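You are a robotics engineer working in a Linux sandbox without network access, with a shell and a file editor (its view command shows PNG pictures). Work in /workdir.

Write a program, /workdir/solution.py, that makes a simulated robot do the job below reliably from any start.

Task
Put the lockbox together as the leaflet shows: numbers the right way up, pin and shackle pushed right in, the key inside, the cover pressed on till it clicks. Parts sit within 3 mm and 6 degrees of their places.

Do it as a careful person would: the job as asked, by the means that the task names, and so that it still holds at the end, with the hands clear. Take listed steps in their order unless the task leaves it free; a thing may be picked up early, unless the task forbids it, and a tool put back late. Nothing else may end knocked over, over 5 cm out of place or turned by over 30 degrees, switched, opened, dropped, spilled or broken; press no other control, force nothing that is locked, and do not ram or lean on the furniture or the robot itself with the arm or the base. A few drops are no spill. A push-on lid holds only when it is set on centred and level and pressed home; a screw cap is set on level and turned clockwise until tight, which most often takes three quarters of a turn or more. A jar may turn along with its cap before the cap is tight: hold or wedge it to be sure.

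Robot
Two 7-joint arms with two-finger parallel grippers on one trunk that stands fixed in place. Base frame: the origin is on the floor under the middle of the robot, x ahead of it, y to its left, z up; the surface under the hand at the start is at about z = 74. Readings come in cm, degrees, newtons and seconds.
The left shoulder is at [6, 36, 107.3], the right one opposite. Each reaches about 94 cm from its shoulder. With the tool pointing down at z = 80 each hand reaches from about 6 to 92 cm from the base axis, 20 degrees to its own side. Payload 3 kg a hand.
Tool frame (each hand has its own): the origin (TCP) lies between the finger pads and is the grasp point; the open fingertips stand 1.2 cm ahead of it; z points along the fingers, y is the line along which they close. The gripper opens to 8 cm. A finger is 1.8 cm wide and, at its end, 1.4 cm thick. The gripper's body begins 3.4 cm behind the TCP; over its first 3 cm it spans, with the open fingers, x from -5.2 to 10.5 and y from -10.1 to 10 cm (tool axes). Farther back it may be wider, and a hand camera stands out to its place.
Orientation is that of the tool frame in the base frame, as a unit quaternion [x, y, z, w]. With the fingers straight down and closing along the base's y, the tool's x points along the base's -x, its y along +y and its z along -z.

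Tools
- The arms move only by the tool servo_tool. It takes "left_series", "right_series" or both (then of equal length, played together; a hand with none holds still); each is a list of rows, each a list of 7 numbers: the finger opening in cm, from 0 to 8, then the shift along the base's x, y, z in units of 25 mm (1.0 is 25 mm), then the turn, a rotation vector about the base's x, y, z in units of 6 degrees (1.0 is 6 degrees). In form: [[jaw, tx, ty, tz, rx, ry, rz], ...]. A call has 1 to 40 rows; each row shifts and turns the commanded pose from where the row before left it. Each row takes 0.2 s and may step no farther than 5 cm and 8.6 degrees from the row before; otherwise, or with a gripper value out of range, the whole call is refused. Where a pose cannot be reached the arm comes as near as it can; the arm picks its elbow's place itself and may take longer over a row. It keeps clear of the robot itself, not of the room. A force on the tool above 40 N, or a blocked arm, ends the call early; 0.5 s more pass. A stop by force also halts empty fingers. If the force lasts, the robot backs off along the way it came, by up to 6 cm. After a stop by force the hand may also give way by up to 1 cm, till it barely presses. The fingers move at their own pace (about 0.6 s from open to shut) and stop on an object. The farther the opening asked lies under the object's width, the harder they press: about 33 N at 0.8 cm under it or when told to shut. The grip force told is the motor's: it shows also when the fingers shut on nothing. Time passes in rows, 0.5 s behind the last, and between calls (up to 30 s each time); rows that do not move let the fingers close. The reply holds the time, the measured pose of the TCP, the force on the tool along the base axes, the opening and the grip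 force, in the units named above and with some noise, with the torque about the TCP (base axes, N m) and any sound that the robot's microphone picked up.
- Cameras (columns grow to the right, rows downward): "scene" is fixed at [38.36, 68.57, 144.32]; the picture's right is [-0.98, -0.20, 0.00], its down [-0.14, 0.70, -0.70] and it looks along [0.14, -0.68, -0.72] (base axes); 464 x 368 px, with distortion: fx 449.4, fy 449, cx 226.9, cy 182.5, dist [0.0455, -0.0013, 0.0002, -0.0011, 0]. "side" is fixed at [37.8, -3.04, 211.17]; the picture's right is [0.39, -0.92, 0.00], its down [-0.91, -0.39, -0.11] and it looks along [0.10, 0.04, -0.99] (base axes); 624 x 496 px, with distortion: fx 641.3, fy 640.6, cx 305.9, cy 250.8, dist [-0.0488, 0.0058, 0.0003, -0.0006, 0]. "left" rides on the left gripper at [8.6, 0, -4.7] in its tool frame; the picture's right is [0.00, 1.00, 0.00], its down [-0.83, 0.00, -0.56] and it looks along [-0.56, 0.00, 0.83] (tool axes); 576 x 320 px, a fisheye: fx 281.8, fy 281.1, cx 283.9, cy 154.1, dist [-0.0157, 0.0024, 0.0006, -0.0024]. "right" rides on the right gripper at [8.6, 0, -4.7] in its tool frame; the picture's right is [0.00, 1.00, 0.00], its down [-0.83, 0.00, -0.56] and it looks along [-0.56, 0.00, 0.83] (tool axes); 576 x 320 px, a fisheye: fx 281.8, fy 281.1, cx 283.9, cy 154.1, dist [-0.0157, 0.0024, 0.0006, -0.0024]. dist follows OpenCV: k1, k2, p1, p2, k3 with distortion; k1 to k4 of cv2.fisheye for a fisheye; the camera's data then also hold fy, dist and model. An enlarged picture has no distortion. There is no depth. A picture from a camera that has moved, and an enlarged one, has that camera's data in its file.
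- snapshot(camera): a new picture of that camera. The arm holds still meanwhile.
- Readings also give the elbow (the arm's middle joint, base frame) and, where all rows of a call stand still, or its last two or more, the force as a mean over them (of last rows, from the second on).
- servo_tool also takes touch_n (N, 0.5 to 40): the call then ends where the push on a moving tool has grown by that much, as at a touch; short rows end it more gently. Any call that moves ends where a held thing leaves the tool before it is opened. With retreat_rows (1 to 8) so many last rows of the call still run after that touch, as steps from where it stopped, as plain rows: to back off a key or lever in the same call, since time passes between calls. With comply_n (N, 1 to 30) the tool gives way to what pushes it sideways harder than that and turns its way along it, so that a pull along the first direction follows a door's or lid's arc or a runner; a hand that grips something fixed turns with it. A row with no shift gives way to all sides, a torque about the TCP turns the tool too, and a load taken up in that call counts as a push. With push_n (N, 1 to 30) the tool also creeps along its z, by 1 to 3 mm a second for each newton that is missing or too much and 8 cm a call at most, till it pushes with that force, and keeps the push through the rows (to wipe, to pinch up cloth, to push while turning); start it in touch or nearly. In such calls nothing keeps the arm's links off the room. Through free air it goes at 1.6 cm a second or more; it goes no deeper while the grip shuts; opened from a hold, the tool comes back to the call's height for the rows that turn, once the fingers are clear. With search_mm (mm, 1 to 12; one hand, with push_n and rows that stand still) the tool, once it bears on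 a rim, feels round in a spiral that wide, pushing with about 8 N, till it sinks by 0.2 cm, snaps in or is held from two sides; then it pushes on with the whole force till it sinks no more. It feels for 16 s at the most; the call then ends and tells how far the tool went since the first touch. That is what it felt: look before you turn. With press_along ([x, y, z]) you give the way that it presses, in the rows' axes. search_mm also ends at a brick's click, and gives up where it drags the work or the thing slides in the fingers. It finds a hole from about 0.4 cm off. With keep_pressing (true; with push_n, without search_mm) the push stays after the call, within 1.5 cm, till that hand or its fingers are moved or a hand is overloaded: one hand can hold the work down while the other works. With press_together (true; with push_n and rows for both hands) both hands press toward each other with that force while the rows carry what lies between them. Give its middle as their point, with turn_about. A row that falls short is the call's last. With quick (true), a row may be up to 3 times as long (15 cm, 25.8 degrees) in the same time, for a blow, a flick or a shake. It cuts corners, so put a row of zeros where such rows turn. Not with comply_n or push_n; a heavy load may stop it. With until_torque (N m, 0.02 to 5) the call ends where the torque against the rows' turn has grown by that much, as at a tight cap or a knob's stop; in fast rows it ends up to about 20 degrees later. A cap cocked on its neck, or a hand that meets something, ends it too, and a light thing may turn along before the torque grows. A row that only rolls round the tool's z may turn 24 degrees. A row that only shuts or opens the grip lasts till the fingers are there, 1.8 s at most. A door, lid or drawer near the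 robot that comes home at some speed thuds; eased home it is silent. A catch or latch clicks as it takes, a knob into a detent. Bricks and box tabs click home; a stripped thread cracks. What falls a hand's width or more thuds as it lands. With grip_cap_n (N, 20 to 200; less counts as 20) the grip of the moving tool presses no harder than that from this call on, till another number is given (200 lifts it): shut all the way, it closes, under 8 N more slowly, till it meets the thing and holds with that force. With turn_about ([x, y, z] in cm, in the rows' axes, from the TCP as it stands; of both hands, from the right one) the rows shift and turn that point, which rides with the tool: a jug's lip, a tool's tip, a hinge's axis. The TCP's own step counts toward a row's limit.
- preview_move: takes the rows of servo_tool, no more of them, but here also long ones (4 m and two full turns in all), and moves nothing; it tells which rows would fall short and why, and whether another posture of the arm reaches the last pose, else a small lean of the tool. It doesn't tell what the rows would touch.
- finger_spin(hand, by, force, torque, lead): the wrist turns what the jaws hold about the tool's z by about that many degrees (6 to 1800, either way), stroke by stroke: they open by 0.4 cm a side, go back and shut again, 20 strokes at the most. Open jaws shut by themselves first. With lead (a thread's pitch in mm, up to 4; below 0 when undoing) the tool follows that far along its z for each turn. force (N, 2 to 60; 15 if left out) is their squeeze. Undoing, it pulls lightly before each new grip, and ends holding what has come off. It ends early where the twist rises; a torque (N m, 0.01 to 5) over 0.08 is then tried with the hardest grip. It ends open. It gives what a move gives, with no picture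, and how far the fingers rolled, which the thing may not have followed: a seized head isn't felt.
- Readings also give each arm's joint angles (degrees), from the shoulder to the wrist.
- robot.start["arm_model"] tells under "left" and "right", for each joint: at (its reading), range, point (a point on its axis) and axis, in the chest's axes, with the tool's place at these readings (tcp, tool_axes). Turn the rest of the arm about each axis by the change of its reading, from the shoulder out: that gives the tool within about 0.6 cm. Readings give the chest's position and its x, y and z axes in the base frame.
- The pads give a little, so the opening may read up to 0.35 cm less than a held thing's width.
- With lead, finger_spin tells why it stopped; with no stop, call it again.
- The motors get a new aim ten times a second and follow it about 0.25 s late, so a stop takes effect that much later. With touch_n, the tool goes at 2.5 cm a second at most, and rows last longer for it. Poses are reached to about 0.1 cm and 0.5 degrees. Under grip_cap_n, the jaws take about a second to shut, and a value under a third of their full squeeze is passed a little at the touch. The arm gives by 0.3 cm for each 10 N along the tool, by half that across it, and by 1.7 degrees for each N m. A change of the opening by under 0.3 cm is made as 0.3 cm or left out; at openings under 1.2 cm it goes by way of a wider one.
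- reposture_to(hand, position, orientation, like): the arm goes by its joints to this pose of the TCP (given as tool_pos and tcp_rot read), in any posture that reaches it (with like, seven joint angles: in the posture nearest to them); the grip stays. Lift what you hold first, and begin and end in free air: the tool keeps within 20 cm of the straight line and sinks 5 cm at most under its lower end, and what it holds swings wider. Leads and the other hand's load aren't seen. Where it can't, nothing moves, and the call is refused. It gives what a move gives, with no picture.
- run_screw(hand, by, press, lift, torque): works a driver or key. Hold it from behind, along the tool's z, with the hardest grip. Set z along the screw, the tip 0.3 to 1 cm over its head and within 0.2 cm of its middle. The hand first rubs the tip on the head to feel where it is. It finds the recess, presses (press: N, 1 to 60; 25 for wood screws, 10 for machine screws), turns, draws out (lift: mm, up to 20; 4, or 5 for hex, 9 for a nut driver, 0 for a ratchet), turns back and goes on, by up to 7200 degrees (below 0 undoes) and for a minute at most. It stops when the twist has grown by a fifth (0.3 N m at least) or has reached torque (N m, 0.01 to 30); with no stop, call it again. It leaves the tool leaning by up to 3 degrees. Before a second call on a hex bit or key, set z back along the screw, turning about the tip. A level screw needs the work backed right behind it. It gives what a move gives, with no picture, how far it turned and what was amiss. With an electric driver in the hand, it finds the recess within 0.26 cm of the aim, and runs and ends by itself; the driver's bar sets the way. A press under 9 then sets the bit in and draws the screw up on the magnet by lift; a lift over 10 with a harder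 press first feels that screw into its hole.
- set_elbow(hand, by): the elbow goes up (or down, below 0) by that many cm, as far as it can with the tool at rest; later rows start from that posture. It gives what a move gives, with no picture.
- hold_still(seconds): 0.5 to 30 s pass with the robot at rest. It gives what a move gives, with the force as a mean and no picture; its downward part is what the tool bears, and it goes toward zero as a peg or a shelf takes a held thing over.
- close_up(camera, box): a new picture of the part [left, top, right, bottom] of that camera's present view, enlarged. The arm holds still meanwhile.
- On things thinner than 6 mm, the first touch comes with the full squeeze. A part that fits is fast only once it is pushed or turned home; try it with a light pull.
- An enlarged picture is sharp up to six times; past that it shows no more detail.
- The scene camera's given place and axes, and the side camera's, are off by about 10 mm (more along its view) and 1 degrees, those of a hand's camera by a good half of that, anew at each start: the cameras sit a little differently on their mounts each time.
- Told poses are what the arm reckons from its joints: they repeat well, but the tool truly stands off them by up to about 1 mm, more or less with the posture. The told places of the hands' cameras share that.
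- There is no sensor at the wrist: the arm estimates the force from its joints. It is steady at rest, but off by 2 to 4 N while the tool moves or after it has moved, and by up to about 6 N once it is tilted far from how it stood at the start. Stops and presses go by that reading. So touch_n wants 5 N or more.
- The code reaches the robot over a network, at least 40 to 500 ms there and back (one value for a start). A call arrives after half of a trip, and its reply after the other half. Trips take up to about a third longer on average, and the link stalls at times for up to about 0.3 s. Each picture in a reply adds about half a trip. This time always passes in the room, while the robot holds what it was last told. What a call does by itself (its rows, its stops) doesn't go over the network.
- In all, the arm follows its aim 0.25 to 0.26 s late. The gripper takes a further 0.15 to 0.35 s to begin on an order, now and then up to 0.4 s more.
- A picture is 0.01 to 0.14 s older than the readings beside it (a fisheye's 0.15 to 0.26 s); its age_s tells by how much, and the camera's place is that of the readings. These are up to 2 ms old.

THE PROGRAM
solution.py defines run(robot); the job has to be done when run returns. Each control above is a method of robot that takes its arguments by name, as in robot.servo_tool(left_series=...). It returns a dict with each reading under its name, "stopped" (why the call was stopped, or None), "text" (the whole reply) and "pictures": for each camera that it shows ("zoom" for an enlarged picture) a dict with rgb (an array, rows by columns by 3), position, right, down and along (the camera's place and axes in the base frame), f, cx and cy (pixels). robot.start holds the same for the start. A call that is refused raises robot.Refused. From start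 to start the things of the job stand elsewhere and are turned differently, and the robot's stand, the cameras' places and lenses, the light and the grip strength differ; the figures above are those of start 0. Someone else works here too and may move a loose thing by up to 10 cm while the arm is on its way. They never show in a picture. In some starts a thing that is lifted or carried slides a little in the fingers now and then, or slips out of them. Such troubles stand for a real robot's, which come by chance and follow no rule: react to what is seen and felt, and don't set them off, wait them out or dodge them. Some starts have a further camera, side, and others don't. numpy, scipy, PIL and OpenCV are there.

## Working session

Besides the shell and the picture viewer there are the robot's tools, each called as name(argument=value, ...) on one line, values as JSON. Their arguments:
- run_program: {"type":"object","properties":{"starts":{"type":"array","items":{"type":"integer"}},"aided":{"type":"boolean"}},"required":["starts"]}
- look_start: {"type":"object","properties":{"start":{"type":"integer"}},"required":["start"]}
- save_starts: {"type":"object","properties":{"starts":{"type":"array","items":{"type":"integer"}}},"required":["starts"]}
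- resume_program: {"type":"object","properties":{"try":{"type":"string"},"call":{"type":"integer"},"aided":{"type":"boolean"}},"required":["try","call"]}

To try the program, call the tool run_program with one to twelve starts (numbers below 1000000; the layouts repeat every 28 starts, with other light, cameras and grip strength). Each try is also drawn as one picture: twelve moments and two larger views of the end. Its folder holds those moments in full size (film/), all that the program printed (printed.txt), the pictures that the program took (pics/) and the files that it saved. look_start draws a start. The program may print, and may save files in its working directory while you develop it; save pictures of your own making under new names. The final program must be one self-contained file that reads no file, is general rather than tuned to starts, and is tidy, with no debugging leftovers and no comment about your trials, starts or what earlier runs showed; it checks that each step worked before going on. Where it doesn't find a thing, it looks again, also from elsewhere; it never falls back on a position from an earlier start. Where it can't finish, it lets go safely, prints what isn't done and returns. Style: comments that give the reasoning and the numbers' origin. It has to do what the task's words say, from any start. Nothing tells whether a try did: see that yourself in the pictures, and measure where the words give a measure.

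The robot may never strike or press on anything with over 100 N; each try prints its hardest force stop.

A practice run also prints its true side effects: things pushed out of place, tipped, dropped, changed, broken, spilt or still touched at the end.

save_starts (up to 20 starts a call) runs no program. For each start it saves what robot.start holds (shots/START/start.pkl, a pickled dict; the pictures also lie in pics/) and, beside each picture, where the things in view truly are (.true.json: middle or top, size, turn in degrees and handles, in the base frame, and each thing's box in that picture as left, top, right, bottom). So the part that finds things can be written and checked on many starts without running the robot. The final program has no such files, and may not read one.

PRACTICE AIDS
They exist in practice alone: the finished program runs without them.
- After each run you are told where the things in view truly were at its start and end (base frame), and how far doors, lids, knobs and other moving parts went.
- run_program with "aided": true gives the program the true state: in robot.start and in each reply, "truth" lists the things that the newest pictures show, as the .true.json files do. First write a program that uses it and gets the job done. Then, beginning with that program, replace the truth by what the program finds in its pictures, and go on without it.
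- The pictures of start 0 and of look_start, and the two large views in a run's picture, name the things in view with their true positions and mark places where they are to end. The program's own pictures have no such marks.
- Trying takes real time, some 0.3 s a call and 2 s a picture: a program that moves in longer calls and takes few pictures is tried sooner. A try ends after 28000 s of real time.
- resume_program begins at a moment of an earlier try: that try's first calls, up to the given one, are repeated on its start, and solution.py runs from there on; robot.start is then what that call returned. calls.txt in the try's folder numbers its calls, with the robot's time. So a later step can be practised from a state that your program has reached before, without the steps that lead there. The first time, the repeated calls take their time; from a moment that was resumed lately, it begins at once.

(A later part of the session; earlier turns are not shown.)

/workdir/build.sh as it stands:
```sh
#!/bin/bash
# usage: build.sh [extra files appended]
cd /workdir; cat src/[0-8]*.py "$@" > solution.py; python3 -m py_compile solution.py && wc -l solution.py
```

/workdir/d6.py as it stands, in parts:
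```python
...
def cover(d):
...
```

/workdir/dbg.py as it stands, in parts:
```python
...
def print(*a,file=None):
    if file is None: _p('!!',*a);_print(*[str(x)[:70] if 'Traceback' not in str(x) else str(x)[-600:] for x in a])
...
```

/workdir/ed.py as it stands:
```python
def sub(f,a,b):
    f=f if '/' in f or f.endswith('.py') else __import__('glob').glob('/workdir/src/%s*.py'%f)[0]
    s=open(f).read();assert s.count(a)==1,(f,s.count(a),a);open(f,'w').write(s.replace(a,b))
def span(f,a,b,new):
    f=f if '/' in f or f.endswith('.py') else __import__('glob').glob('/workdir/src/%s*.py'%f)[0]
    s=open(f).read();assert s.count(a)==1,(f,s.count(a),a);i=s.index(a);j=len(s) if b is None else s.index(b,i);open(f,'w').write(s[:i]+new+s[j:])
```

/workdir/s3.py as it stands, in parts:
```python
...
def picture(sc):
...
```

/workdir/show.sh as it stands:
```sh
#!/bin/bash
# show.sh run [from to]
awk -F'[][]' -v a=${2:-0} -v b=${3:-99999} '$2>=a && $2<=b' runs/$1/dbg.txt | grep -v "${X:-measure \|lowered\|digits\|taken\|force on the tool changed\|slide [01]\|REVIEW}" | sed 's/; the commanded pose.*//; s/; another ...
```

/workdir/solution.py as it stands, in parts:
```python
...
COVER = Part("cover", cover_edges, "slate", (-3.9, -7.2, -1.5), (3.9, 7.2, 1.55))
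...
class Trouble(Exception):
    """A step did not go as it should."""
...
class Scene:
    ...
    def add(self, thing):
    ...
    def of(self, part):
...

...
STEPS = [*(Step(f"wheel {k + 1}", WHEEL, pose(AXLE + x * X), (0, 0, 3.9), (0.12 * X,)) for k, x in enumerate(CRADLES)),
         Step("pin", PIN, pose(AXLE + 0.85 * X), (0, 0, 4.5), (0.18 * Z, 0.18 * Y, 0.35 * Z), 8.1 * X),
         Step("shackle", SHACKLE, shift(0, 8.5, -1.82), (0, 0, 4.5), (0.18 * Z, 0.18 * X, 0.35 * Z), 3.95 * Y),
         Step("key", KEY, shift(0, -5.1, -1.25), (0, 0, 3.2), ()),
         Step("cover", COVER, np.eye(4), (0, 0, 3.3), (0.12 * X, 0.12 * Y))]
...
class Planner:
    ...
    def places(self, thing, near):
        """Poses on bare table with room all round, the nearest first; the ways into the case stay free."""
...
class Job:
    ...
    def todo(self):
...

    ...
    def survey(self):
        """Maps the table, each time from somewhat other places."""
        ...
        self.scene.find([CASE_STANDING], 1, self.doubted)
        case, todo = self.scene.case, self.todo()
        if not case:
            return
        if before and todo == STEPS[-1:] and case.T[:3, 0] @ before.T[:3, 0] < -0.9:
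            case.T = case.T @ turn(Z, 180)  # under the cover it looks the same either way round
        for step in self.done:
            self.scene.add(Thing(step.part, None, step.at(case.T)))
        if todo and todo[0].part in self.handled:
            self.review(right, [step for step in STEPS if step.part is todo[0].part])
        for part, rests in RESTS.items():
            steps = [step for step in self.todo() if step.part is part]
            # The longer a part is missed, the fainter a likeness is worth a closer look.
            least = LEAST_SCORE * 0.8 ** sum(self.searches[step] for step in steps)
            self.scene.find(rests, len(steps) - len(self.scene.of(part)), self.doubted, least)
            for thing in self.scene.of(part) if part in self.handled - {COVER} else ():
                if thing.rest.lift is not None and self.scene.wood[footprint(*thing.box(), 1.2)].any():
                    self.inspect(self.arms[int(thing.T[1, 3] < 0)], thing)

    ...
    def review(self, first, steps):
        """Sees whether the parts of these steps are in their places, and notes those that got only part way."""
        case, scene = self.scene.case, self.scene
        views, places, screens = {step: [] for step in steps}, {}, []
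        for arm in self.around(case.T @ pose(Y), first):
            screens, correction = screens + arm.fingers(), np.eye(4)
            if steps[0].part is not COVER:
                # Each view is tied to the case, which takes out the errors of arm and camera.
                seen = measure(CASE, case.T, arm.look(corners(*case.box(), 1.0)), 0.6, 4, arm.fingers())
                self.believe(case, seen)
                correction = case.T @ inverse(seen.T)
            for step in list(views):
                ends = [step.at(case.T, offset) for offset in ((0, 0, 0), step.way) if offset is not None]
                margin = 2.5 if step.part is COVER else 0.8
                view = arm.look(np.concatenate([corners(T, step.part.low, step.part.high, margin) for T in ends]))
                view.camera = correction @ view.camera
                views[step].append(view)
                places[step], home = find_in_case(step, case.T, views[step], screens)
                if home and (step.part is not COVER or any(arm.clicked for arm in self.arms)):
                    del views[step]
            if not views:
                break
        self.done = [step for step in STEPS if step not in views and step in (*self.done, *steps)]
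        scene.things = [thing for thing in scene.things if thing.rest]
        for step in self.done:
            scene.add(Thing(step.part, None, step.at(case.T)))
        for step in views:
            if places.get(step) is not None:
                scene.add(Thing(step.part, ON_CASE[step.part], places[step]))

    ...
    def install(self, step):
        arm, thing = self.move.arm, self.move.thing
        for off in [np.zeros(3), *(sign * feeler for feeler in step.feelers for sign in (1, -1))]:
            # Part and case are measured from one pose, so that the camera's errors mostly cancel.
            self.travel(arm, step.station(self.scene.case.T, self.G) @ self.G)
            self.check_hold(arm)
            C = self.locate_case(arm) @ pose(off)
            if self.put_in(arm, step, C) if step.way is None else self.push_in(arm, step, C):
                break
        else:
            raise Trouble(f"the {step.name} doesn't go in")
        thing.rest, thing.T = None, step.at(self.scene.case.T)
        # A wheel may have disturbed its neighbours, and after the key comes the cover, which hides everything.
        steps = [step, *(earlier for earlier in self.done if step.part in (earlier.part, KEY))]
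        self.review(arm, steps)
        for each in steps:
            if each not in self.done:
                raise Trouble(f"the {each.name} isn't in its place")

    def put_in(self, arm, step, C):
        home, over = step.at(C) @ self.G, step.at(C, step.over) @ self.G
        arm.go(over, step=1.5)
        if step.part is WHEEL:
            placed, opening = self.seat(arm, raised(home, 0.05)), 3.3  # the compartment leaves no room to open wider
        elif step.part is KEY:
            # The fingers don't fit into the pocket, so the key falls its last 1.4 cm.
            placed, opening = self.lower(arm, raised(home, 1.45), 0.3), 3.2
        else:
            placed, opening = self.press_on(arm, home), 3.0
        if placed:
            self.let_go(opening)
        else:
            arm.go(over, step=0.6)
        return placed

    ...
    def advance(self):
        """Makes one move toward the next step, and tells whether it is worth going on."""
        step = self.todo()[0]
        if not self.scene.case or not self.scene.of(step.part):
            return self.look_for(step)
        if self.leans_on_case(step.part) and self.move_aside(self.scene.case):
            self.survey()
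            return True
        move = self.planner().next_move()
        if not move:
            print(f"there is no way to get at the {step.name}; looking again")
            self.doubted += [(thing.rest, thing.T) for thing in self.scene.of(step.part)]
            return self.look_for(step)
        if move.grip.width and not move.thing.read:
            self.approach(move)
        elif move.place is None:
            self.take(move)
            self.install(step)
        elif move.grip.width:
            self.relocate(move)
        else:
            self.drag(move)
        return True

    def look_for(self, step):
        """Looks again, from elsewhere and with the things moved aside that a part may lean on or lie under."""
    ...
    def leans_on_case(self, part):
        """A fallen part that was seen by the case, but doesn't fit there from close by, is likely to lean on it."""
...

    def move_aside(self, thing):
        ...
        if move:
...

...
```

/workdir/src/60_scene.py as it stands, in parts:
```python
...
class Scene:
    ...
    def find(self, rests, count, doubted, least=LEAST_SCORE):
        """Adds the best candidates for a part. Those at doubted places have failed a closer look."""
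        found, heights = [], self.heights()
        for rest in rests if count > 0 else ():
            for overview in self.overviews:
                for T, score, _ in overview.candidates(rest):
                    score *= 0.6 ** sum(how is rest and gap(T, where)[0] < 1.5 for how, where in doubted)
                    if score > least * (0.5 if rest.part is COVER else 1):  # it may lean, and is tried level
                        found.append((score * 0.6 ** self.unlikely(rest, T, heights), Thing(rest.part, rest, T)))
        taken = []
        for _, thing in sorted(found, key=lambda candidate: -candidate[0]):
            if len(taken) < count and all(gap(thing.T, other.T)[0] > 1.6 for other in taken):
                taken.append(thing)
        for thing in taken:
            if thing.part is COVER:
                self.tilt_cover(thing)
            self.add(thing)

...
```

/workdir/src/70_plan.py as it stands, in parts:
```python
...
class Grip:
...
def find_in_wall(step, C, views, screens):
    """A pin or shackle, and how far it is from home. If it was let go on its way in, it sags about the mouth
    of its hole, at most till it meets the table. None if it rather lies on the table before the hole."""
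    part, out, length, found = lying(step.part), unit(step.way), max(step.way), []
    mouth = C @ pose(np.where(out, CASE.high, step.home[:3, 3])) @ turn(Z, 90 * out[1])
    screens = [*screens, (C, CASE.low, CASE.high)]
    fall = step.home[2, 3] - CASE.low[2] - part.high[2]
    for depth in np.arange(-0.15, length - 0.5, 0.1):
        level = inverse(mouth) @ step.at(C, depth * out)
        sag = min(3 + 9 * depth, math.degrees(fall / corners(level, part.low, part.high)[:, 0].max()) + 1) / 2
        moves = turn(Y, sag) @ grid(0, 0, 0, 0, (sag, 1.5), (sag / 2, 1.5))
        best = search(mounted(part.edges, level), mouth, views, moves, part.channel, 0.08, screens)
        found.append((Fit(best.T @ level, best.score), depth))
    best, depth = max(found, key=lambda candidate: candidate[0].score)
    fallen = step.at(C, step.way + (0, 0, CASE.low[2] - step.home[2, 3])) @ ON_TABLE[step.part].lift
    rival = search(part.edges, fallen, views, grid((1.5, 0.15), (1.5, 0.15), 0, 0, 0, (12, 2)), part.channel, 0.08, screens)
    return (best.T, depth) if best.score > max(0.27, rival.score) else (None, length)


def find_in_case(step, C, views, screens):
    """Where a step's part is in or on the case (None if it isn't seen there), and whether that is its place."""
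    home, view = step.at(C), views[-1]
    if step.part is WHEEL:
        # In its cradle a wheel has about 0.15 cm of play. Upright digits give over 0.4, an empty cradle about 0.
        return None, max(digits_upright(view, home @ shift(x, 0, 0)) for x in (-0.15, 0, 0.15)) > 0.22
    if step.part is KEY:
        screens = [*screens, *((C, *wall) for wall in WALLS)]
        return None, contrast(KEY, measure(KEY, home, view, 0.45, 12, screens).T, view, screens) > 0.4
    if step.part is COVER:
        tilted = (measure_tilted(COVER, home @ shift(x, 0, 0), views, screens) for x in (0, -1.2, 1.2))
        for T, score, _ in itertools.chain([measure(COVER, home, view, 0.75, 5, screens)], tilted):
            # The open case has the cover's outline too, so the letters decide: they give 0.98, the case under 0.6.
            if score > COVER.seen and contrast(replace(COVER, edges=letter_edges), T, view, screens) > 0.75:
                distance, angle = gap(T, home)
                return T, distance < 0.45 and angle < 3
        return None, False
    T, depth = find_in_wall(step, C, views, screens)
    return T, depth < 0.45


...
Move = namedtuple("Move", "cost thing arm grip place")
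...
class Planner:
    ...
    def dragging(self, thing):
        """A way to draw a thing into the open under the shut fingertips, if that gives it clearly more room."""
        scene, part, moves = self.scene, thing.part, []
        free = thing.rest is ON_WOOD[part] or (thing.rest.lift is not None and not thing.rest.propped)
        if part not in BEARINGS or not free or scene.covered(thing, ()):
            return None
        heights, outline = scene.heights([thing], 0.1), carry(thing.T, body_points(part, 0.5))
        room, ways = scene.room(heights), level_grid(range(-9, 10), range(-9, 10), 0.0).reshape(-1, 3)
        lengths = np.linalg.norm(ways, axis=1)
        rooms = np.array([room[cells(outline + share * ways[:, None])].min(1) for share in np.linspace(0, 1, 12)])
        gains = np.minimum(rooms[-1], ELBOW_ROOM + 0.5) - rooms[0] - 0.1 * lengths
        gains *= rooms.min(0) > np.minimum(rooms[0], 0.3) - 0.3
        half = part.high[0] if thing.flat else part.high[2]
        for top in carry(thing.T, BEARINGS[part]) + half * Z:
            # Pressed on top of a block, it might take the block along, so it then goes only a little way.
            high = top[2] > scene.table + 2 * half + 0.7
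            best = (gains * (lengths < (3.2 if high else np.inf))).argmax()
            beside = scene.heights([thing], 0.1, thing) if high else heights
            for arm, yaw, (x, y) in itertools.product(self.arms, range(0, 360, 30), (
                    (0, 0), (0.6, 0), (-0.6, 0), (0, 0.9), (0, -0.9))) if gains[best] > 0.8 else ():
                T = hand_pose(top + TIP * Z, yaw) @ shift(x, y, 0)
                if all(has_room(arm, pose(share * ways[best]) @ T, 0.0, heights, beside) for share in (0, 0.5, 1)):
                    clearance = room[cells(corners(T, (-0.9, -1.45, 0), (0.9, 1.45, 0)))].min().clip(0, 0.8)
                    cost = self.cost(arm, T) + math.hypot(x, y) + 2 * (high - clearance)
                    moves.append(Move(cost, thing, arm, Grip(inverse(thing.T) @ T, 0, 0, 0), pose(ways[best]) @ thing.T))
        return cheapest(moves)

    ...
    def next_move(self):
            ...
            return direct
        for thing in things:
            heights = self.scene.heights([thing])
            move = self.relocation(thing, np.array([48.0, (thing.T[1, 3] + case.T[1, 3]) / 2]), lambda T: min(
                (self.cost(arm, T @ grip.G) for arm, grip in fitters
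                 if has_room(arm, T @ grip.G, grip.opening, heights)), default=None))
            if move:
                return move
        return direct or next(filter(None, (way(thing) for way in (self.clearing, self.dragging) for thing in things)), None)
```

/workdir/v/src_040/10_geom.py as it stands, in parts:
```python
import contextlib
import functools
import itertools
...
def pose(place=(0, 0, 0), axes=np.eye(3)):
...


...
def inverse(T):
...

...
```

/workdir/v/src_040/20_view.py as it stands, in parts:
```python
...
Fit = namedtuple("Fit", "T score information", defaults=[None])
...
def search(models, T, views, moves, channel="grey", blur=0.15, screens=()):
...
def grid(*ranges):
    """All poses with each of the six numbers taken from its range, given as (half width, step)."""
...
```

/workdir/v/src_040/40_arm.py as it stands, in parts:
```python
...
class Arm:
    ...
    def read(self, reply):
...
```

```bash
cd /workdir; X="digits\|taken\|slide [01]\|REVIEW\|unwound\|review shackle False" W=170 ./show.sh 045_start46 | head -60
```

```text
[48] 555s   measure case 0.96 [ 0.02 -0.    0.03 -0.12]
[52] 558s   measure case 0.98 [ 0.05 -0.02 -0.   -0.21]
[58] 566s   measure case 0.96 [ 0.04 -0.04  0.01 -0.12]
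[59] 566s SURVEY case(43.8 -2.2 19) cover(75.9 20.0 -47) key(58.1 6.8 -11) shackle(43.9 6.3 6)
[59] 566s PLAN shackle : shackle at [43.9  6.3] 6, right arm, cost 0.1 (grip 0 lean 0) 
[64] 579s   measure shackle 0.21 [-0.04  0.58  0.   -0.44]
[64] 579s !! the shackle isn't where it was seen; looking again
[113] 644s   measure case 0.95 [ 0.07  0.02  0.02 -0.03]
[118] 649s   measure case 0.98 [ 0.02  0.04 -0.01  0.07]
[124] 657s   measure case 0.96 [ 0.07 -0.03 -0.01 -0.05]
[125] 657s SURVEY case(43.8 -2.2 19) cover(76.0 20.0 -47) key(58.2 6.9 -10)
[171] 726s   measure case 0.96 [ 0.04 -0.03  0.01 -0.06]
[177] 732s   measure case 0.98 [ 0.04 -0.04 -0.   -0.02]
[183] 739s   measure case 0.96 [ 0.08 -0.09  0.01 -0.09]
[184] 739s SURVEY case(43.8 -2.1 19) cover(75.9 20.0 -46) key(58.1 6.9 -10) shackle(44.0 6.4 7)
[189] 752s   measure case 0.96 [ 0.06 -0.02 -0.03 -0.13]
[193] 757s   measure case 0.99 [ 0.01 -0.02 -0.02  0.03]
[197] 764s   lowered [-0.12 -0.04  0.04] [-2.1  0.   1.2] rows left None
[206] 776s    stop stopped in row 18 (right hand): the force on the tool changed by as much as was asked; the []
[206] 780s   lowered [-0.01  0.05  0.31] [-1.6 -0.2 -4. ] rows left None
[257] 854s   measure case 1.00 [-0.04 -0.06 -0.    0.  ]
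[263] 859s   measure case 1.00 [-0.05 -0.07 -0.   -0.03]
[269] 867s   measure case 0.93 [ 0.01 -0.09  0.01  0.04]
[270] 867s SURVEY case(47.8 -16.0 109) cover(75.9 20.0 -47) key(58.1 6.9 -11) shackle(43.6 9.6 0)
[270] 867s PLAN shackle : shackle at [43.6  9.6] 0, right arm, cost 0.3 (grip 0 lean 0) -> [48. -2.] 90
[275] 882s   measure shackle 0.64 [ 0.17 -0.08 -0.01 -0.09]
[278] 886s   measure shackle 0.65 [-0.05  0.02 -0.02  0.28]
[280] 890s   lowered [ 0.02 -0.02  0.1 ] [-2.7  1.6  0.6] rows left None
[289] 907s   lowered [ 0.01 -0.03  0.1 ] [-2.6  0.6  1. ] rows left None
[293] 913s PLAN shackle : shackle at [48. -2.] 90, left arm, cost 0.3 (grip 0 lean 0) 
[301] 930s   measure shackle 0.49 [-0.06 -0.08 -0.   -0.11]
[305] 934s   measure shackle 0.59 [ 0.02  0.11 -0.05  0.39]
[309] 941s   lowered [-0.01  0.05 -0.07] [-0.1  1.9  2.8] rows left None
[315] 951s   held shackle 0.95 [ 0.01 -0.    0.02 -0.13 -0.02  0.14]
[316] 951s   measure case 0.97 [ 0.05 -0.06 -0.07  0.11]
[320] 959s   lowered [-0.03  0.02  0.01] [-1.5  1.6  1.7] rows left None
[329] 971s   slide_home True [-0.02  0.04 -0.01  0.06 -0.36  0.12] [-7.5 -1.6  3. ]
[336] 981s   measure case 0.99 [-0.06  0.02  0.03  0.03]
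[337] 981s   review shackle True [ 0.04  0.15 -0.09 -3.67 -0.03 -1.5 ]
[337] 981s PLAN key : key at [58.1  6.9] -11, right arm, cost 0.3 (grip 0 lean 0) 
[347] 1001s   measure key 0.74 [0.12 0.01 0.   0.35]
[351] 1006s   measure key 0.77 [-0.05 -0.02  0.   -0.09]
[355] 1012s   lowered [ 0.04 -0.12  0.04] [-2.4  0.6  1.8] rows left None
[361] 1019s    stop stopped in row 5 (right hand): the held thing left the tool
[361] 1021s !! the right hand has lost what it held; looking again
[413] 1094s   measure case 1.00 [ 0.04 -0.05  0.04 -0.02]
[414] 1094s   measure key 0.11 [-0.28  0.01  0.    1.29]
[414] 1094s   review key False 
[423] 1110s   measure case 0.99 [ 0.06 -0.07  0.03  0.03]
[424] 1110s   measure key 0.14 [0.2  0.03 0.   0.9 ]
[424] 1110s   review key False 
[429] 1117s   measure case 0.93 [ 0.1  -0.09 -0.    0.01]
[430] 1117s   measure key 0.04 [-0.23 -0.23  0.    0.15]
[430] 1117s   review key False 
[430] 1117s SURVEY case(48.0 -16.0 109) cover(76.0 20.0 -46) key(57.3 6.1 0)
[430] 1117s PLAN key : key at [57.3  6.1] 0, right arm, cost 0.3 (grip 0 lean 0) 
[435] 1127s   measure key 0.74 [ 0.06  0.04  0.   -0.95]
[437] 1129s   measure key 0.77 [-0.04 -0.04  0.    0.8 ]
[441] 1136s   lowered [-0.01 -0.07  0.01] [-2.5  2.2  2.5] rows left None
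[450] 1152s   held key 0.87 [ 0.1  -0.    0.12  0.01 -0.69 -0.18]
```

```bash
cd /workdir && grep -H "40 N" runs/04[2-5]*/dbg.txt | cut -c1-420; X="digits\|taken\|slide [01]\|REVIEW\|unwound\|review wheel" W=170 ./show.sh 043_start50 560 700
```

```text
runs/043_start50/dbg.txt:[597] 893s    stop stopped in row 16 (left hand): the force on the tool passed its limit at 40 N (the readings are from after the stop); the commanded pose is now the measured one []
[560] 826s   measure cover 0.35 [-0.26  0.18 -0.    0.02]
[560] 826s   review cover False 
[565] 834s   measure cover 0.34 [ 0.05  0.02 -0.   -0.01]
[565] 834s   review cover False 
[565] 834s SURVEY case(41.6 1.8 -45) cover(62.1 37.1 -9)
[565] 834s PLAN cover : cover at [62.1 37.1] -9, left arm, cost 0.1 (grip 0 lean 0) 
[574] 854s   measure cover 0.96 [-0.15 -0.    0.21 -0.19 -1.08 -0.07]
[578] 858s   measure cover 0.95 [ 0.03  0.    0.03 -0.25  0.44  0.25]
[580] 862s   lowered [-0.03  0.02  0.01] [-0.5  0.3  1.5] rows left None
[588] 875s   held cover 0.87 [ 0.05 -0.02  0.44 -0.52 -0.57 -0.12]
[589] 875s   measure case 0.99 [0.03 0.04 0.01 0.  ]
[594] 882s    stop stopped in row 19 (left hand): the force on the tool changed by as much as was asked; the  []
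[595] 886s    stop stopped in row 11 (left hand): the force on the tool changed by as much as was asked; the  []
[596] 889s    stop stopped in row 15 (left hand): the force on the tool changed by as much as was asked; the  []
[597] 893s    stop stopped in row 16 (left hand): the force on the tool passed its limit at 40 N (the readings are from after the stop)
[597] 897s   press_on False [-0.01 -0.04  0.25] [0.1 1.9 0.2]
[603] 904s   held cover 0.78 [ 0.07 -0.05 -0.12  1.22 -0.05 -0.8 ]
[604] 904s   measure case 0.98 [ 0.01 -0.05  0.01  0.04]
[611] 913s    stop stopped in row 18 (left hand): the force on the tool changed by as much as was asked; the  []
[612] 917s    stop stopped in row 13 (left hand): the force on the tool changed by as much as was asked; the  []
[613] 920s    stop stopped in row 15 (left hand): the force on the tool changed by as much as was asked; the  []
[613] 924s   press_on False [ 0.01 -0.06  0.76] [0.2 1.  2.4]
[621] 933s   held cover 0.87 [-0.07  0.07  0.1  -0.5   0.    0.72]
[622] 933s   measure case 0.96 [0.01 0.05 0.02 0.06]
[629] 942s    stop stopped in row 24 (left hand): the force on the tool changed by as much as was asked; the  []
[630] 947s    stop stopped in row 13 (left hand): the force on the tool changed by as much as was asked; the  ['heard: snap']
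[631] 952s   press_on True [0.02 0.   0.06] [ 0.2 -2.4 -2.6]
[639] 966s   measure cover 0.71 [-0.08 -0.03 -0.   -0.34]
[639] 966s   review cover True [-0.08 -0.03 -0.   -0.   -0.   -0.34]
[644] 974s !! the lockbox is together
[644] 974s real 490s pics 120
```

```bash
cd /workdir && python3 - <<'E'
import glob,re
for f in sorted(glob.glob('runs/04*/dbg.txt')):
    L=open(f).read().split('\n')
    for i,l in enumerate(L):
        if 'press_on' in l:
            j=max(k for k in range(i) if 'held cover' in L[k]);n=sum('stop' in m for m in L[j:i])
            plan=[m for m in L[:i] if 'PLAN' in m][-1]
            print(f[5:-8],re.search(r'lean \d+',plan).group(),L[j].split('held cover')[1][:50],n,l.split('press_on')[1][:30])
E
python3 - <<'E'
import cv2,numpy as np,glob
d='/workdir/runs/043_start50/'
fs=[glob.glob(d+'n%03d_*'%n)[0] for n in (578,588,589,603,621,639)]
ims=[cv2.resize(cv2.imread(f),(600,480)) for f in fs]
cv2.imwrite('/workdir/v/a.png',np.vstack([np.hstack(ims[:3]),np.hstack(ims[3:])]))
E
```

```text
041_start0 lean 14  0.96 [ 0.01  0.02  0.02 -0.45  0.47 -0.16] 2  True [ 0.01 -0.01  0.06] [ 1.
041_start2 lean 4  1.00 [ 0.09 -0.01  0.01  0.04 -0.48  0.07] 1  False [ 0.05 -0.06  0.9 ] [ 0
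041_start2 lean 4  0.99 [ 0.01 -0.01  0.68  0.67 -0.39 -0.15] 2  True [-0.   -0.01  0.04] [ 4.
041_start6 lean 8  0.78 [-0.02 -0.01 -0.07  0.1  -0.51 -0.11] 2  True [-0.04  0.05  0.02] [-1.
042_start11 lean 16  0.86 [-0.18 -0.    0.67  0.48 -1.42  0.05] 2  True [ 0.05  0.   -0.09] [ 2.
042_start12 lean 18  0.77 [0.07 0.   0.55 0.48 1.28 0.  ] 2  True [ 0.02 -0.01 -0.13] [ 1.
042_start14 lean 21  0.52 [-0.   -0.02 -0.02  0.12 -0.48 -0.52] 2  True [-0.01 -0.    0.07] [ 1.
042_start17 lean 13  0.99 [ 0.06 -0.01  0.04  0.05 -0.27 -0.2 ] 2  True [-0.03 -0.01 -0.01] [ 1.
042_start21 lean 0  0.92 [-0.01  0.01 -0.04 -0.05  0.01  0.3 ] 2  True [-0.01  0.03  0.  ] [ 2.
043_start43 lean 15  0.79 [ 0.03  0.01 -0.05  0.22 -0.33  0.18] 2  True [-0.01 -0.05  0.04] [ 1.
043_start44 lean 14  0.88 [-0.02 -0.02  0.01 -0.19  0.04  0.02] 4  True [-0.03  0.02 -0.09] [-5.
043_start46 lean 10  0.87 [ 0.01  0.01  0.02  0.22 -0.08 -0.09] 2  True [0.05 0.04 0.08] [-1.7 -
043_start47 lean 18  0.98 [-0.   -0.03  0.39 -0.29  0.05 -0.04] 2  True [ 0.   -0.05  0.  ] [ 0.
043_start48 lean 13  0.90 [-0.06  0.01 -0.02  0.08 -0.18 -0.01] 2  True [0.06 0.01 0.01] [-0.3 -
043_start50 lean 0  0.87 [ 0.05 -0.02  0.44 -0.52 -0.57 -0.12] 4  False [-0.01 -0.04  0.25] [0.
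043_start50 lean 0  0.78 [ 0.07 -0.05 -0.12  1.22 -0.05 -0.8 ] 3  False [ 0.01 -0.06  0.76] [0.
043_start50 lean 0  0.87 [-0.07  0.07  0.1  -0.5   0.    0.72] 2  True [0.02 0.   0.06] [ 0.2 -
045_start46 lean 0  0.81 [-0.08  0.02 -0.01 -0.01 -0.42  0.12] 2  True [-0.02  0.02  0.03] [ 0.
```

View /workdir/v/a.png

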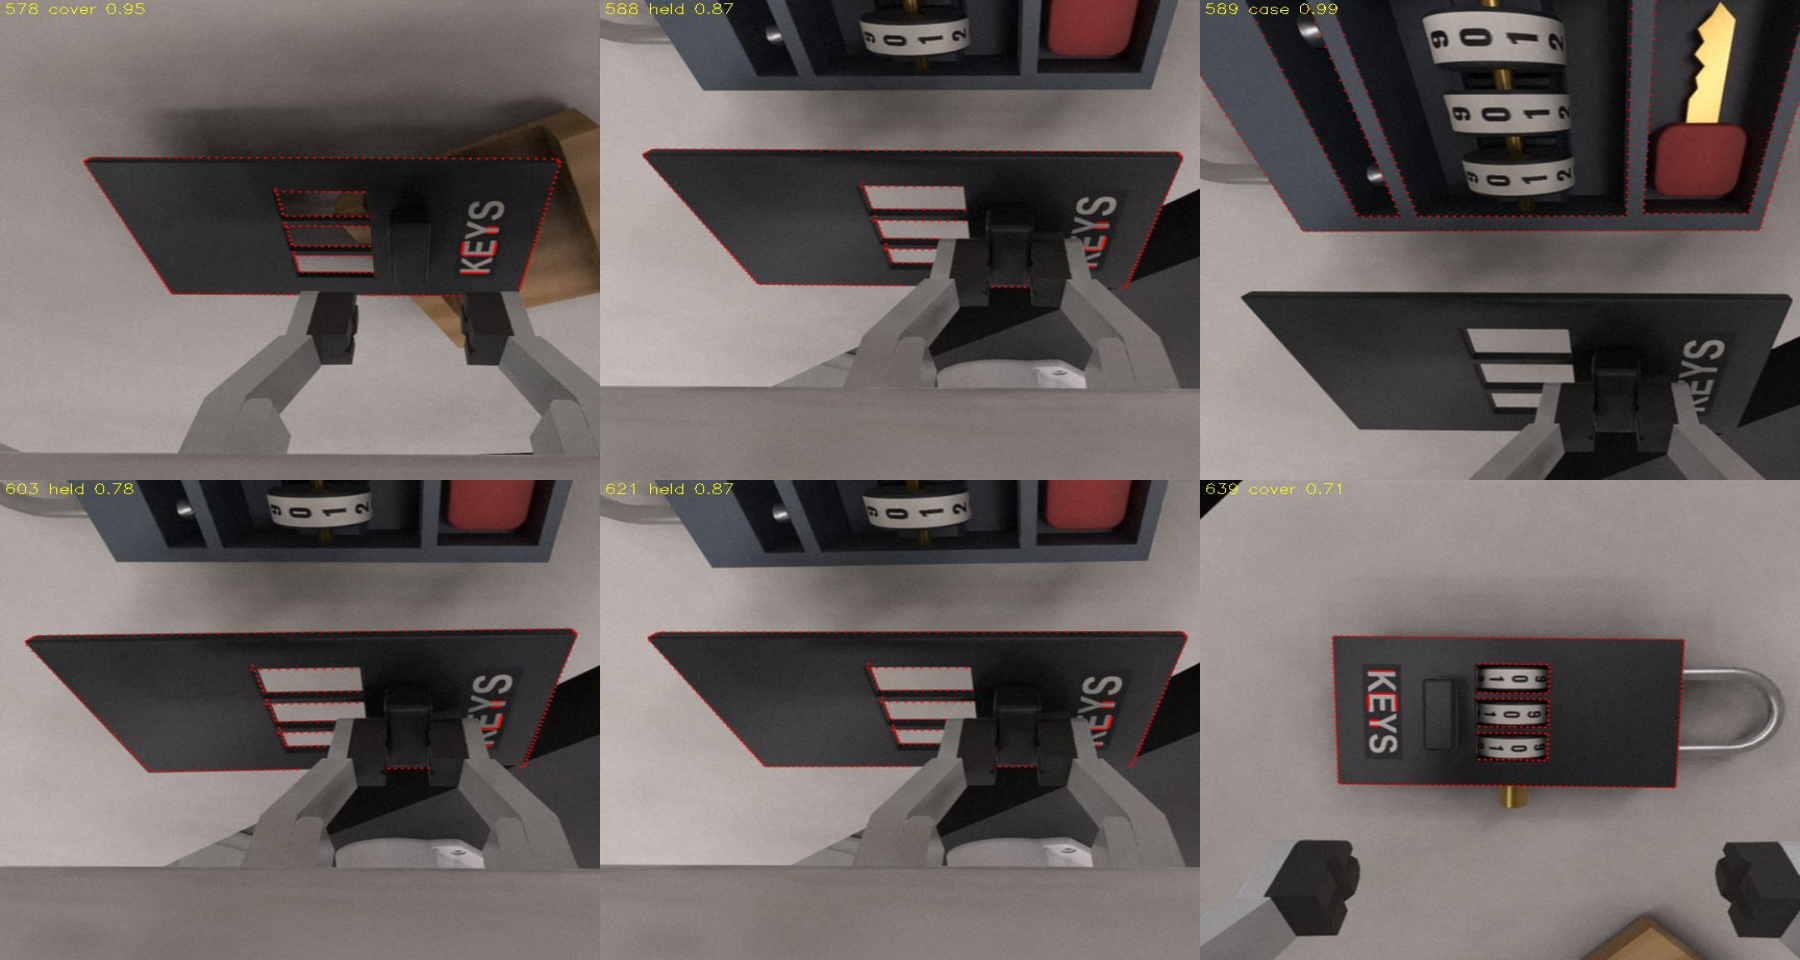

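```bash
cd /workdir && python3 - <<'E'
from ed import *
sub('80','''        if todo and todo[0].part in self.handled:
            self.review(right, [step for step in STEPS if step.part is todo[0].part])
''','''        tried = [step for step in todo if step.part is todo[0].part and step.part in self.handled]
        if tried or (todo and self.done):
            self.review(right, tried)
''')
sub('80','''        """Sees whether the parts of these steps are in their places, and notes those that got only part way."""
        case, scene = self.scene.case, self.scene
''','''        """Sees whether the parts of these steps are in their places, and notes those that got only part way.
        The earlier ones may have been disturbed, so they are looked at too, unless the cover may hide them."""
        case, scene, covered = self.scene.case, self.scene, STEPS[-1] in steps
        steps = steps if covered else steps + self.done
''')
sub('80','''            if steps[0].part is not COVER:
''','''            if not covered:
''')
span('80','''        # A wheel may have disturbed''','''    def put_in''','''        expected = [*self.done, step]
        self.review(arm, [step])
        for each in expected:
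            if each not in self.done:
                raise Trouble(f"the {each.name} isn't in its place")

''')
sub('80','''        if not self.scene.case or not self.scene.of(step.part):
            return self.look_for(step)
        if self.leans_on_case(step.part) and self.move_aside(self.scene.case):
            self.survey()
            return True
''','''        if self.scene.case and self.leans_on_case(step.part) and self.move_aside(self.scene.case):
            self.survey()
            return True
        if not self.scene.case or not self.scene.of(step.part):
            return self.look_for(step)
''')
E
./build.sh; awk 'length>120{print FILENAME": "FNR": "length}' src/*.py; python3 -m pyflakes solution.py 2>&1 | head; python3 - <<'E'
import ast,re,collections
s=open('/workdir/solution.py').read();t=ast.parse(s)
names=set()
for n in ast.walk(t):
    if isinstance(n,(ast.FunctionDef,ast.ClassDef)): names.add(n.name)
    if isinstance(n,ast.Name) and isinstance(n.ctx,ast.Store): names.add(n.id)
    if isinstance(n,ast.Attribute) and isinstance(n.ctx,ast.Store): names.add(n.attr)
for k in sorted(names):
    if len(re.findall(r'\b'+k+r'\b',s))<2: print(k)
print(re.findall(r'.*information.*',s),re.findall(r'.*\.places.*',s))
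E
```

```text
2080 solution.py
src/70_plan.py: 105: 124
src/70_plan.py: 273: 121
src/70_plan.py: 315: 125
python3.13: No module named pyflakes
run
['Fit = namedtuple("Fit", "T score information", defaults=[None])', '            information = rows.T @ (rows * weights[:, None]) + stiffness', '            step = np.linalg.solve(information, rows.T @ (misses * weights) - stiffness @ away)', '    return Fit(T, score, information)'] ['        self.places = places', '        for T in self.places(thing, near) if picks else ():']
```

```bash
cd /workdir && cp -r src v/src_045 && python3 - <<'E'
from ed import *
sub('20','Fit = namedtuple("Fit", "T score information", defaults=[None])','Fit = namedtuple("Fit", "T score")')
sub('20','return Fit(T, score, information)','return Fit(T, score)')
sub('60','for T, score, _ in overview','for T, score in overview')
sub('70','for T, score, _ in itertools','for T, score in itertools')
sub('60','        self.places = places\n','')
sub('70','''    rival = search(part.edges, fallen, views, grid((1.5, 0.15), (1.5, 0.15), 0, 0, 0, (12, 2)), part.channel, 0.08, screens)
''','''    moves = grid((1.5, 0.15), (1.5, 0.15), 0, 0, 0, (12, 2))
    rival = search(part.edges, fallen, views, moves, part.channel, 0.08, screens)
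''')
sub('70','''                    moves.append(Move(cost, thing, arm, Grip(inverse(thing.T) @ T, 0, 0, 0), pose(ways[best]) @ thing.T))
''','''                    grip = Grip(inverse(thing.T) @ T, 0, 0, 0)
                    moves.append(Move(cost, thing, arm, grip, pose(ways[best]) @ thing.T))
''')
sub('70','''        return direct or next(filter(None, (way(thing) for way in (self.clearing, self.dragging) for thing in things)), None)''',
'''        last_resorts = (way(thing) for way in (self.clearing, self.dragging) for thing in things)
        return direct or next(filter(None, last_resorts), None)''')
sub('10','''import contextlib
''','''"""Puts the lockbox together in the leaflet's order: three number wheels, pin, shackle, key, cover.

The hands' cameras are calibrated on their own finger pads, and the table's height is felt. Wide pictures
then give a map of the table, and a planner picks one move at a time: an arm and a grip that get a part
into the case, or else a move that makes this possible. Each part is measured from close by before it is
taken, and again in the fingers, by fitting its edges to an enlarged picture. It is lowered or pushed in by
feel, and a step counts only once the part is seen in its place. Whatever goes wrong, the hand puts down
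what it holds and the table is mapped anew.
"""

import contextlib
''')
E
./build.sh dbg.py
```

```text
2209 solution.py
```

run_program(starts=[51,52,53,54,55,56])

```text
start 51: the program ran to its end; ended at 672 s after 434 calls; force stops 1, the hardest at 40 N; side effects: none; picture: runs/046_start51/film.png
truly, at the start (base frame, cm): lockbox case middle [65.1, 14.2, 75.9], turned -102.0 degrees; number wheel middle [40.4, 8.1, 75.5], turned -80.0 degrees; number wheel middle [51.6, 17.8, 75.5], turned -99.0 degrees; number wheel middle [45.2, -13.5, 75.5], turned -128.0 degrees; axle pin middle [63.8, -20.2, 74.5], turned 16.0 degrees; steel shackle middle [76.4, -6.7, 76.2], turned -60.0 degrees; door key middle [41.3, 27.7, 74.5], turned -176.0 degrees; lockbox cover middle [65.0, 37.3, 76.5], turned 46.0 degrees; cover rest block middle [63.1, 41.4, 75.2], turned -56.0 degrees; leaflet middle [86.7, 23.4, 87.3], turned -90.0 degrees; shackle block middle [75.3, -7.3, 74.9], turned -60.0 degrees; wheel holder middle [56.0, -5.0, 74.8], turned -90.0 degrees
truly, at the end (base frame, cm): lockbox case middle [40.2, -2.2, 75.9], turned 94.0 degrees; number wheel middle [39.9, -0.4, 76.8], turned 94.0 degrees; number wheel middle [40.1, -3.9, 76.9], turned 94.0 degrees; number wheel middle [40.0, -2.2, 76.9], turned 94.0 degrees; axle pin middle [39.9, -1.3, 76.9], turned 94.0 degrees; steel shackle middle [31.8, -2.7, 76.0], turned 94.0 degrees; door key middle [45.3, -1.8, 76.5], turned 94.0 degrees; lockbox cover middle [40.2, -2.2, 77.9], turned 94.0 degrees; cover rest block middle [63.0, 41.4, 75.2], turned -56.0 degrees
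the lockbox is together

start 52: the program ran to its end; ended at 1475 s after 1102 calls; force stops 0; side effects: none; picture: runs/046_start52/film.png
truly, at the start (base frame, cm): lockbox case middle [54.8, 1.9, 75.9], turned 129.0 degrees; number wheel middle [74.5, 8.5, 75.5], turned -174.0 degrees; number wheel middle [47.7, -25.3, 75.5], turned -91.0 degrees; number wheel middle [78.9, -27.2, 75.5], turned 169.0 degrees; axle pin middle [72.2, -39.9, 74.5], turned 166.0 degrees; steel shackle middle [79.3, -18.1, 76.2], turned -116.0 degrees; door key middle [77.0, -3.0, 74.5], turned -48.0 degrees; lockbox cover middle [80.1, 20.2, 76.2], turned -160.0 degrees; cover rest block middle [75.6, 15.2, 75.2], turned -78.0 degrees; wheel holder middle [66.0, -25.0, 74.8], turned -90.0 degrees; leaflet middle [102.9, 1.5, 87.3], turned -93.0 degrees; shackle block middle [78.1, -17.5, 74.9], turned -116.0 degrees
truly, at the end (base frame, cm): lockbox case middle [42.0, 6.0, 75.9], turned -51.0 degrees; number wheel middle [43.3, 4.7, 76.8], turned -51.0 degrees; number wheel middle [41.0, 7.5, 76.8], turned -51.0 degrees; number wheel middle [42.2, 6.1, 76.8], turned -51.0 degrees; axle pin middle [42.7, 5.4, 76.9], turned -50.0 degrees; steel shackle middle [48.6, 11.3, 76.0], turned -51.0 degrees; door key middle [38.2, 2.5, 76.5], turned -50.0 degrees; lockbox cover middle [42.0, 6.0, 77.9], turned -51.0 degrees
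the wheel isn't where it was seen; looking again
the wheel isn't where it was seen; looking again
the wheel isn't where it was seen; looking again
there is no way to get at the cover; looking again
the cover isn't where it was seen; looking again
there is no way to get at the cover; looking again
the cover isn't where it was seen; looking again
the lockbox is together

start 53: the program ran to its end; ended at 600 s after 395 calls; force stops 0; side effects: none; picture: runs/046_start53/film.png
truly, at the start (base frame, cm): lockbox case middle [74.8, -2.7, 75.9], turned -111.0 degrees; number wheel middle [46.9, -17.9, 75.5], turned -161.0 degrees; number wheel middle [66.8, -15.4, 75.5], turned -90.0 degrees; number wheel middle [52.1, -27.1, 75.5], turned -35.0 degrees; axle pin middle [60.1, -30.8, 75.5], turned -80.0 degrees; steel shackle middle [75.7, -25.1, 76.2], turned -73.0 degrees; door key middle [61.5, 10.5, 74.5], turned -167.0 degrees; lockbox cover middle [69.1, 25.1, 76.6], turned 3.0 degrees; wheel holder middle [62.1, -26.2, 74.8], turned -80.0 degrees; cover rest block middle [68.9, 21.0, 75.2], turned -85.0 degrees; shackle block middle [74.4, -25.5, 74.9], turned -73.0 degrees
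truly, at the end (base frame, cm): lockbox case middle [43.8, -0.1, 75.9], turned -51.0 degrees; number wheel middle [44.0, 0.0, 76.8], turned -51.0 degrees; number wheel middle [45.1, -1.3, 76.8], turned -51.0 degrees; number wheel middle [42.8, 1.5, 76.8], turned -51.0 degrees; axle pin middle [44.5, -0.6, 76.9], turned -51.0 degrees; steel shackle middle [50.4, 5.2, 76.0], turned -51.0 degrees; door key middle [39.7, -3.2, 76.5], turned -51.0 degrees; lockbox cover middle [43.8, -0.1, 77.9], turned -51.0 degrees
the lockbox is together

start 54: the program ran to its end; ended at 632 s after 435 calls; force stops 0; side effects: none; picture: runs/046_start54/film.png
truly, at the start (base frame, cm): lockbox case middle [72.6, 3.6, 75.9], turned -14.0 degrees; number wheel middle [72.6, 22.4, 75.5], turned -151.0 degrees; number wheel middle [60.3, 2.6, 75.5], turned -104.0 degrees; number wheel middle [59.4, 10.7, 75.5], turned -74.0 degrees; axle pin middle [44.9, -15.4, 74.5], turned 161.0 degrees; steel shackle middle [72.7, -14.1, 76.2], turned -95.0 degrees; door key middle [51.0, 26.8, 74.5], turned 62.0 degrees; lockbox cover middle [64.6, 33.5, 76.5], turned 166.0 degrees; wheel holder middle [61.0, -15.0, 74.8], turned -90.0 degrees; shackle block middle [71.4, -14.0, 74.9], turned -95.0 degrees; cover rest block middle [65.3, 30.8, 75.2], turned -91.0 degrees; leaflet middle [93.6, -0.8, 87.3], turned -98.0 degrees
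truly, at the end (base frame, cm): lockbox case middle [44.1, 0.4, 75.9], turned -150.0 degrees; number wheel middle [42.7, -0.7, 76.8], turned -150.0 degrees; number wheel middle [44.2, 0.2, 76.9], turned -150.0 degrees; number wheel middle [45.8, 1.1, 76.9], turned -150.0 degrees; axle pin middle [43.5, -0.3, 76.9], turned -150.0 degrees; steel shackle middle [48.4, -6.9, 76.0], turned -150.0 degrees; door key middle [41.6, 4.7, 76.5], turned -149.0 degrees; lockbox cover middle [44.1, 0.4, 77.9], turned -149.0 degrees
the key isn't where it was seen; looking again
the lockbox is together

start 55: the program ran to its end; ended at 617 s after 435 calls; force stops 0; side effects: none; picture: runs/046_start55/film.png
truly, at the start (base frame, cm): lockbox case middle [70.7, 11.5, 75.9], turned 116.0 degrees; number wheel middle [49.2, -10.1, 75.5], turned 169.0 degrees; number wheel middle [71.2, -22.4, 75.5], turned -50.0 degrees; number wheel middle [49.0, -17.7, 75.5], turned -60.0 degrees; axle pin middle [61.6, -26.7, 74.5], turned 157.0 degrees; steel shackle middle [73.0, -4.0, 76.2], turned -100.0 degrees; door key middle [56.5, 17.3, 74.5], turned -18.0 degrees; lockbox cover middle [74.2, 38.6, 76.0], turned 96.0 degrees; wheel holder middle [61.0, -15.0, 74.8], turned -90.0 degrees; shackle block middle [71.7, -3.8, 74.9], turned -100.0 degrees; cover rest block middle [74.9, 30.6, 75.2], turned -120.0 degrees
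truly, at the end (base frame, cm): lockbox case middle [43.5, 0.4, 75.9], turned -95.0 degrees; number wheel middle [43.9, 2.1, 76.9], turned -95.0 degrees; number wheel middle [43.6, -1.4, 76.8], turned -95.0 degrees; number wheel middle [43.7, 0.3, 76.9], turned -95.0 degrees; axle pin middle [43.6, -0.5, 76.9], turned -95.0 degrees; steel shackle middle [51.9, -0.3, 76.0], turned -95.0 degrees; door key middle [38.4, 0.9, 76.5], turned -95.0 degrees; lockbox cover middle [43.5, 0.4, 77.9], turned -95.0 degrees
the lockbox is together

start 56: the program ran to its end; ended at 592 s after 388 calls; force stops 0; side effects: none; picture: runs/046_start56/film.png
truly, at the start (base frame, cm): lockbox case middle [60.7, 0.2, 75.9], turned 89.0 degrees; number wheel middle [49.8, -18.0, 75.5], turned -166.0 degrees; number wheel middle [44.5, -7.4, 75.5], turned -142.0 degrees; number wheel middle [57.9, 15.0, 75.5], turned -71.0 degrees; axle pin middle [59.7, -18.5, 75.5], turned -91.0 degrees; steel shackle middle [76.9, -18.9, 76.2], turned -68.0 degrees; door key middle [45.2, 4.3, 74.5], turned 174.0 degrees; lockbox cover middle [53.1, 33.0, 76.2], turned -178.0 degrees; wheel holder middle [62.6, -14.4, 74.8], turned -91.0 degrees; cover rest block middle [54.1, 27.2, 75.2], turned -91.0 degrees; leaflet middle [85.3, 12.0, 87.3], turned -89.0 degrees; shackle block middle [75.6, -19.4, 74.9], turned -68.0 degrees
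truly, at the end (base frame, cm): lockbox case middle [35.7, -8.4, 75.9], turned 13.0 degrees; number wheel middle [37.4, -7.8, 76.8], turned 13.0 degrees; number wheel middle [35.7, -8.2, 76.8], turned 13.0 degrees; number wheel middle [33.9, -8.7, 76.8], turned 13.0 degrees; axle pin middle [36.5, -8.0, 76.9], turned 14.0 degrees; steel shackle middle [33.8, -0.2, 76.0], turned 13.0 degrees; door key middle [36.9, -13.3, 76.5], turned 13.0 degrees; lockbox cover middle [35.7, -8.4, 77.9], turned 14.0 degrees; cover rest block middle [54.1, 27.1, 75.2], turned -91.0 degrees
the lockbox is together
```

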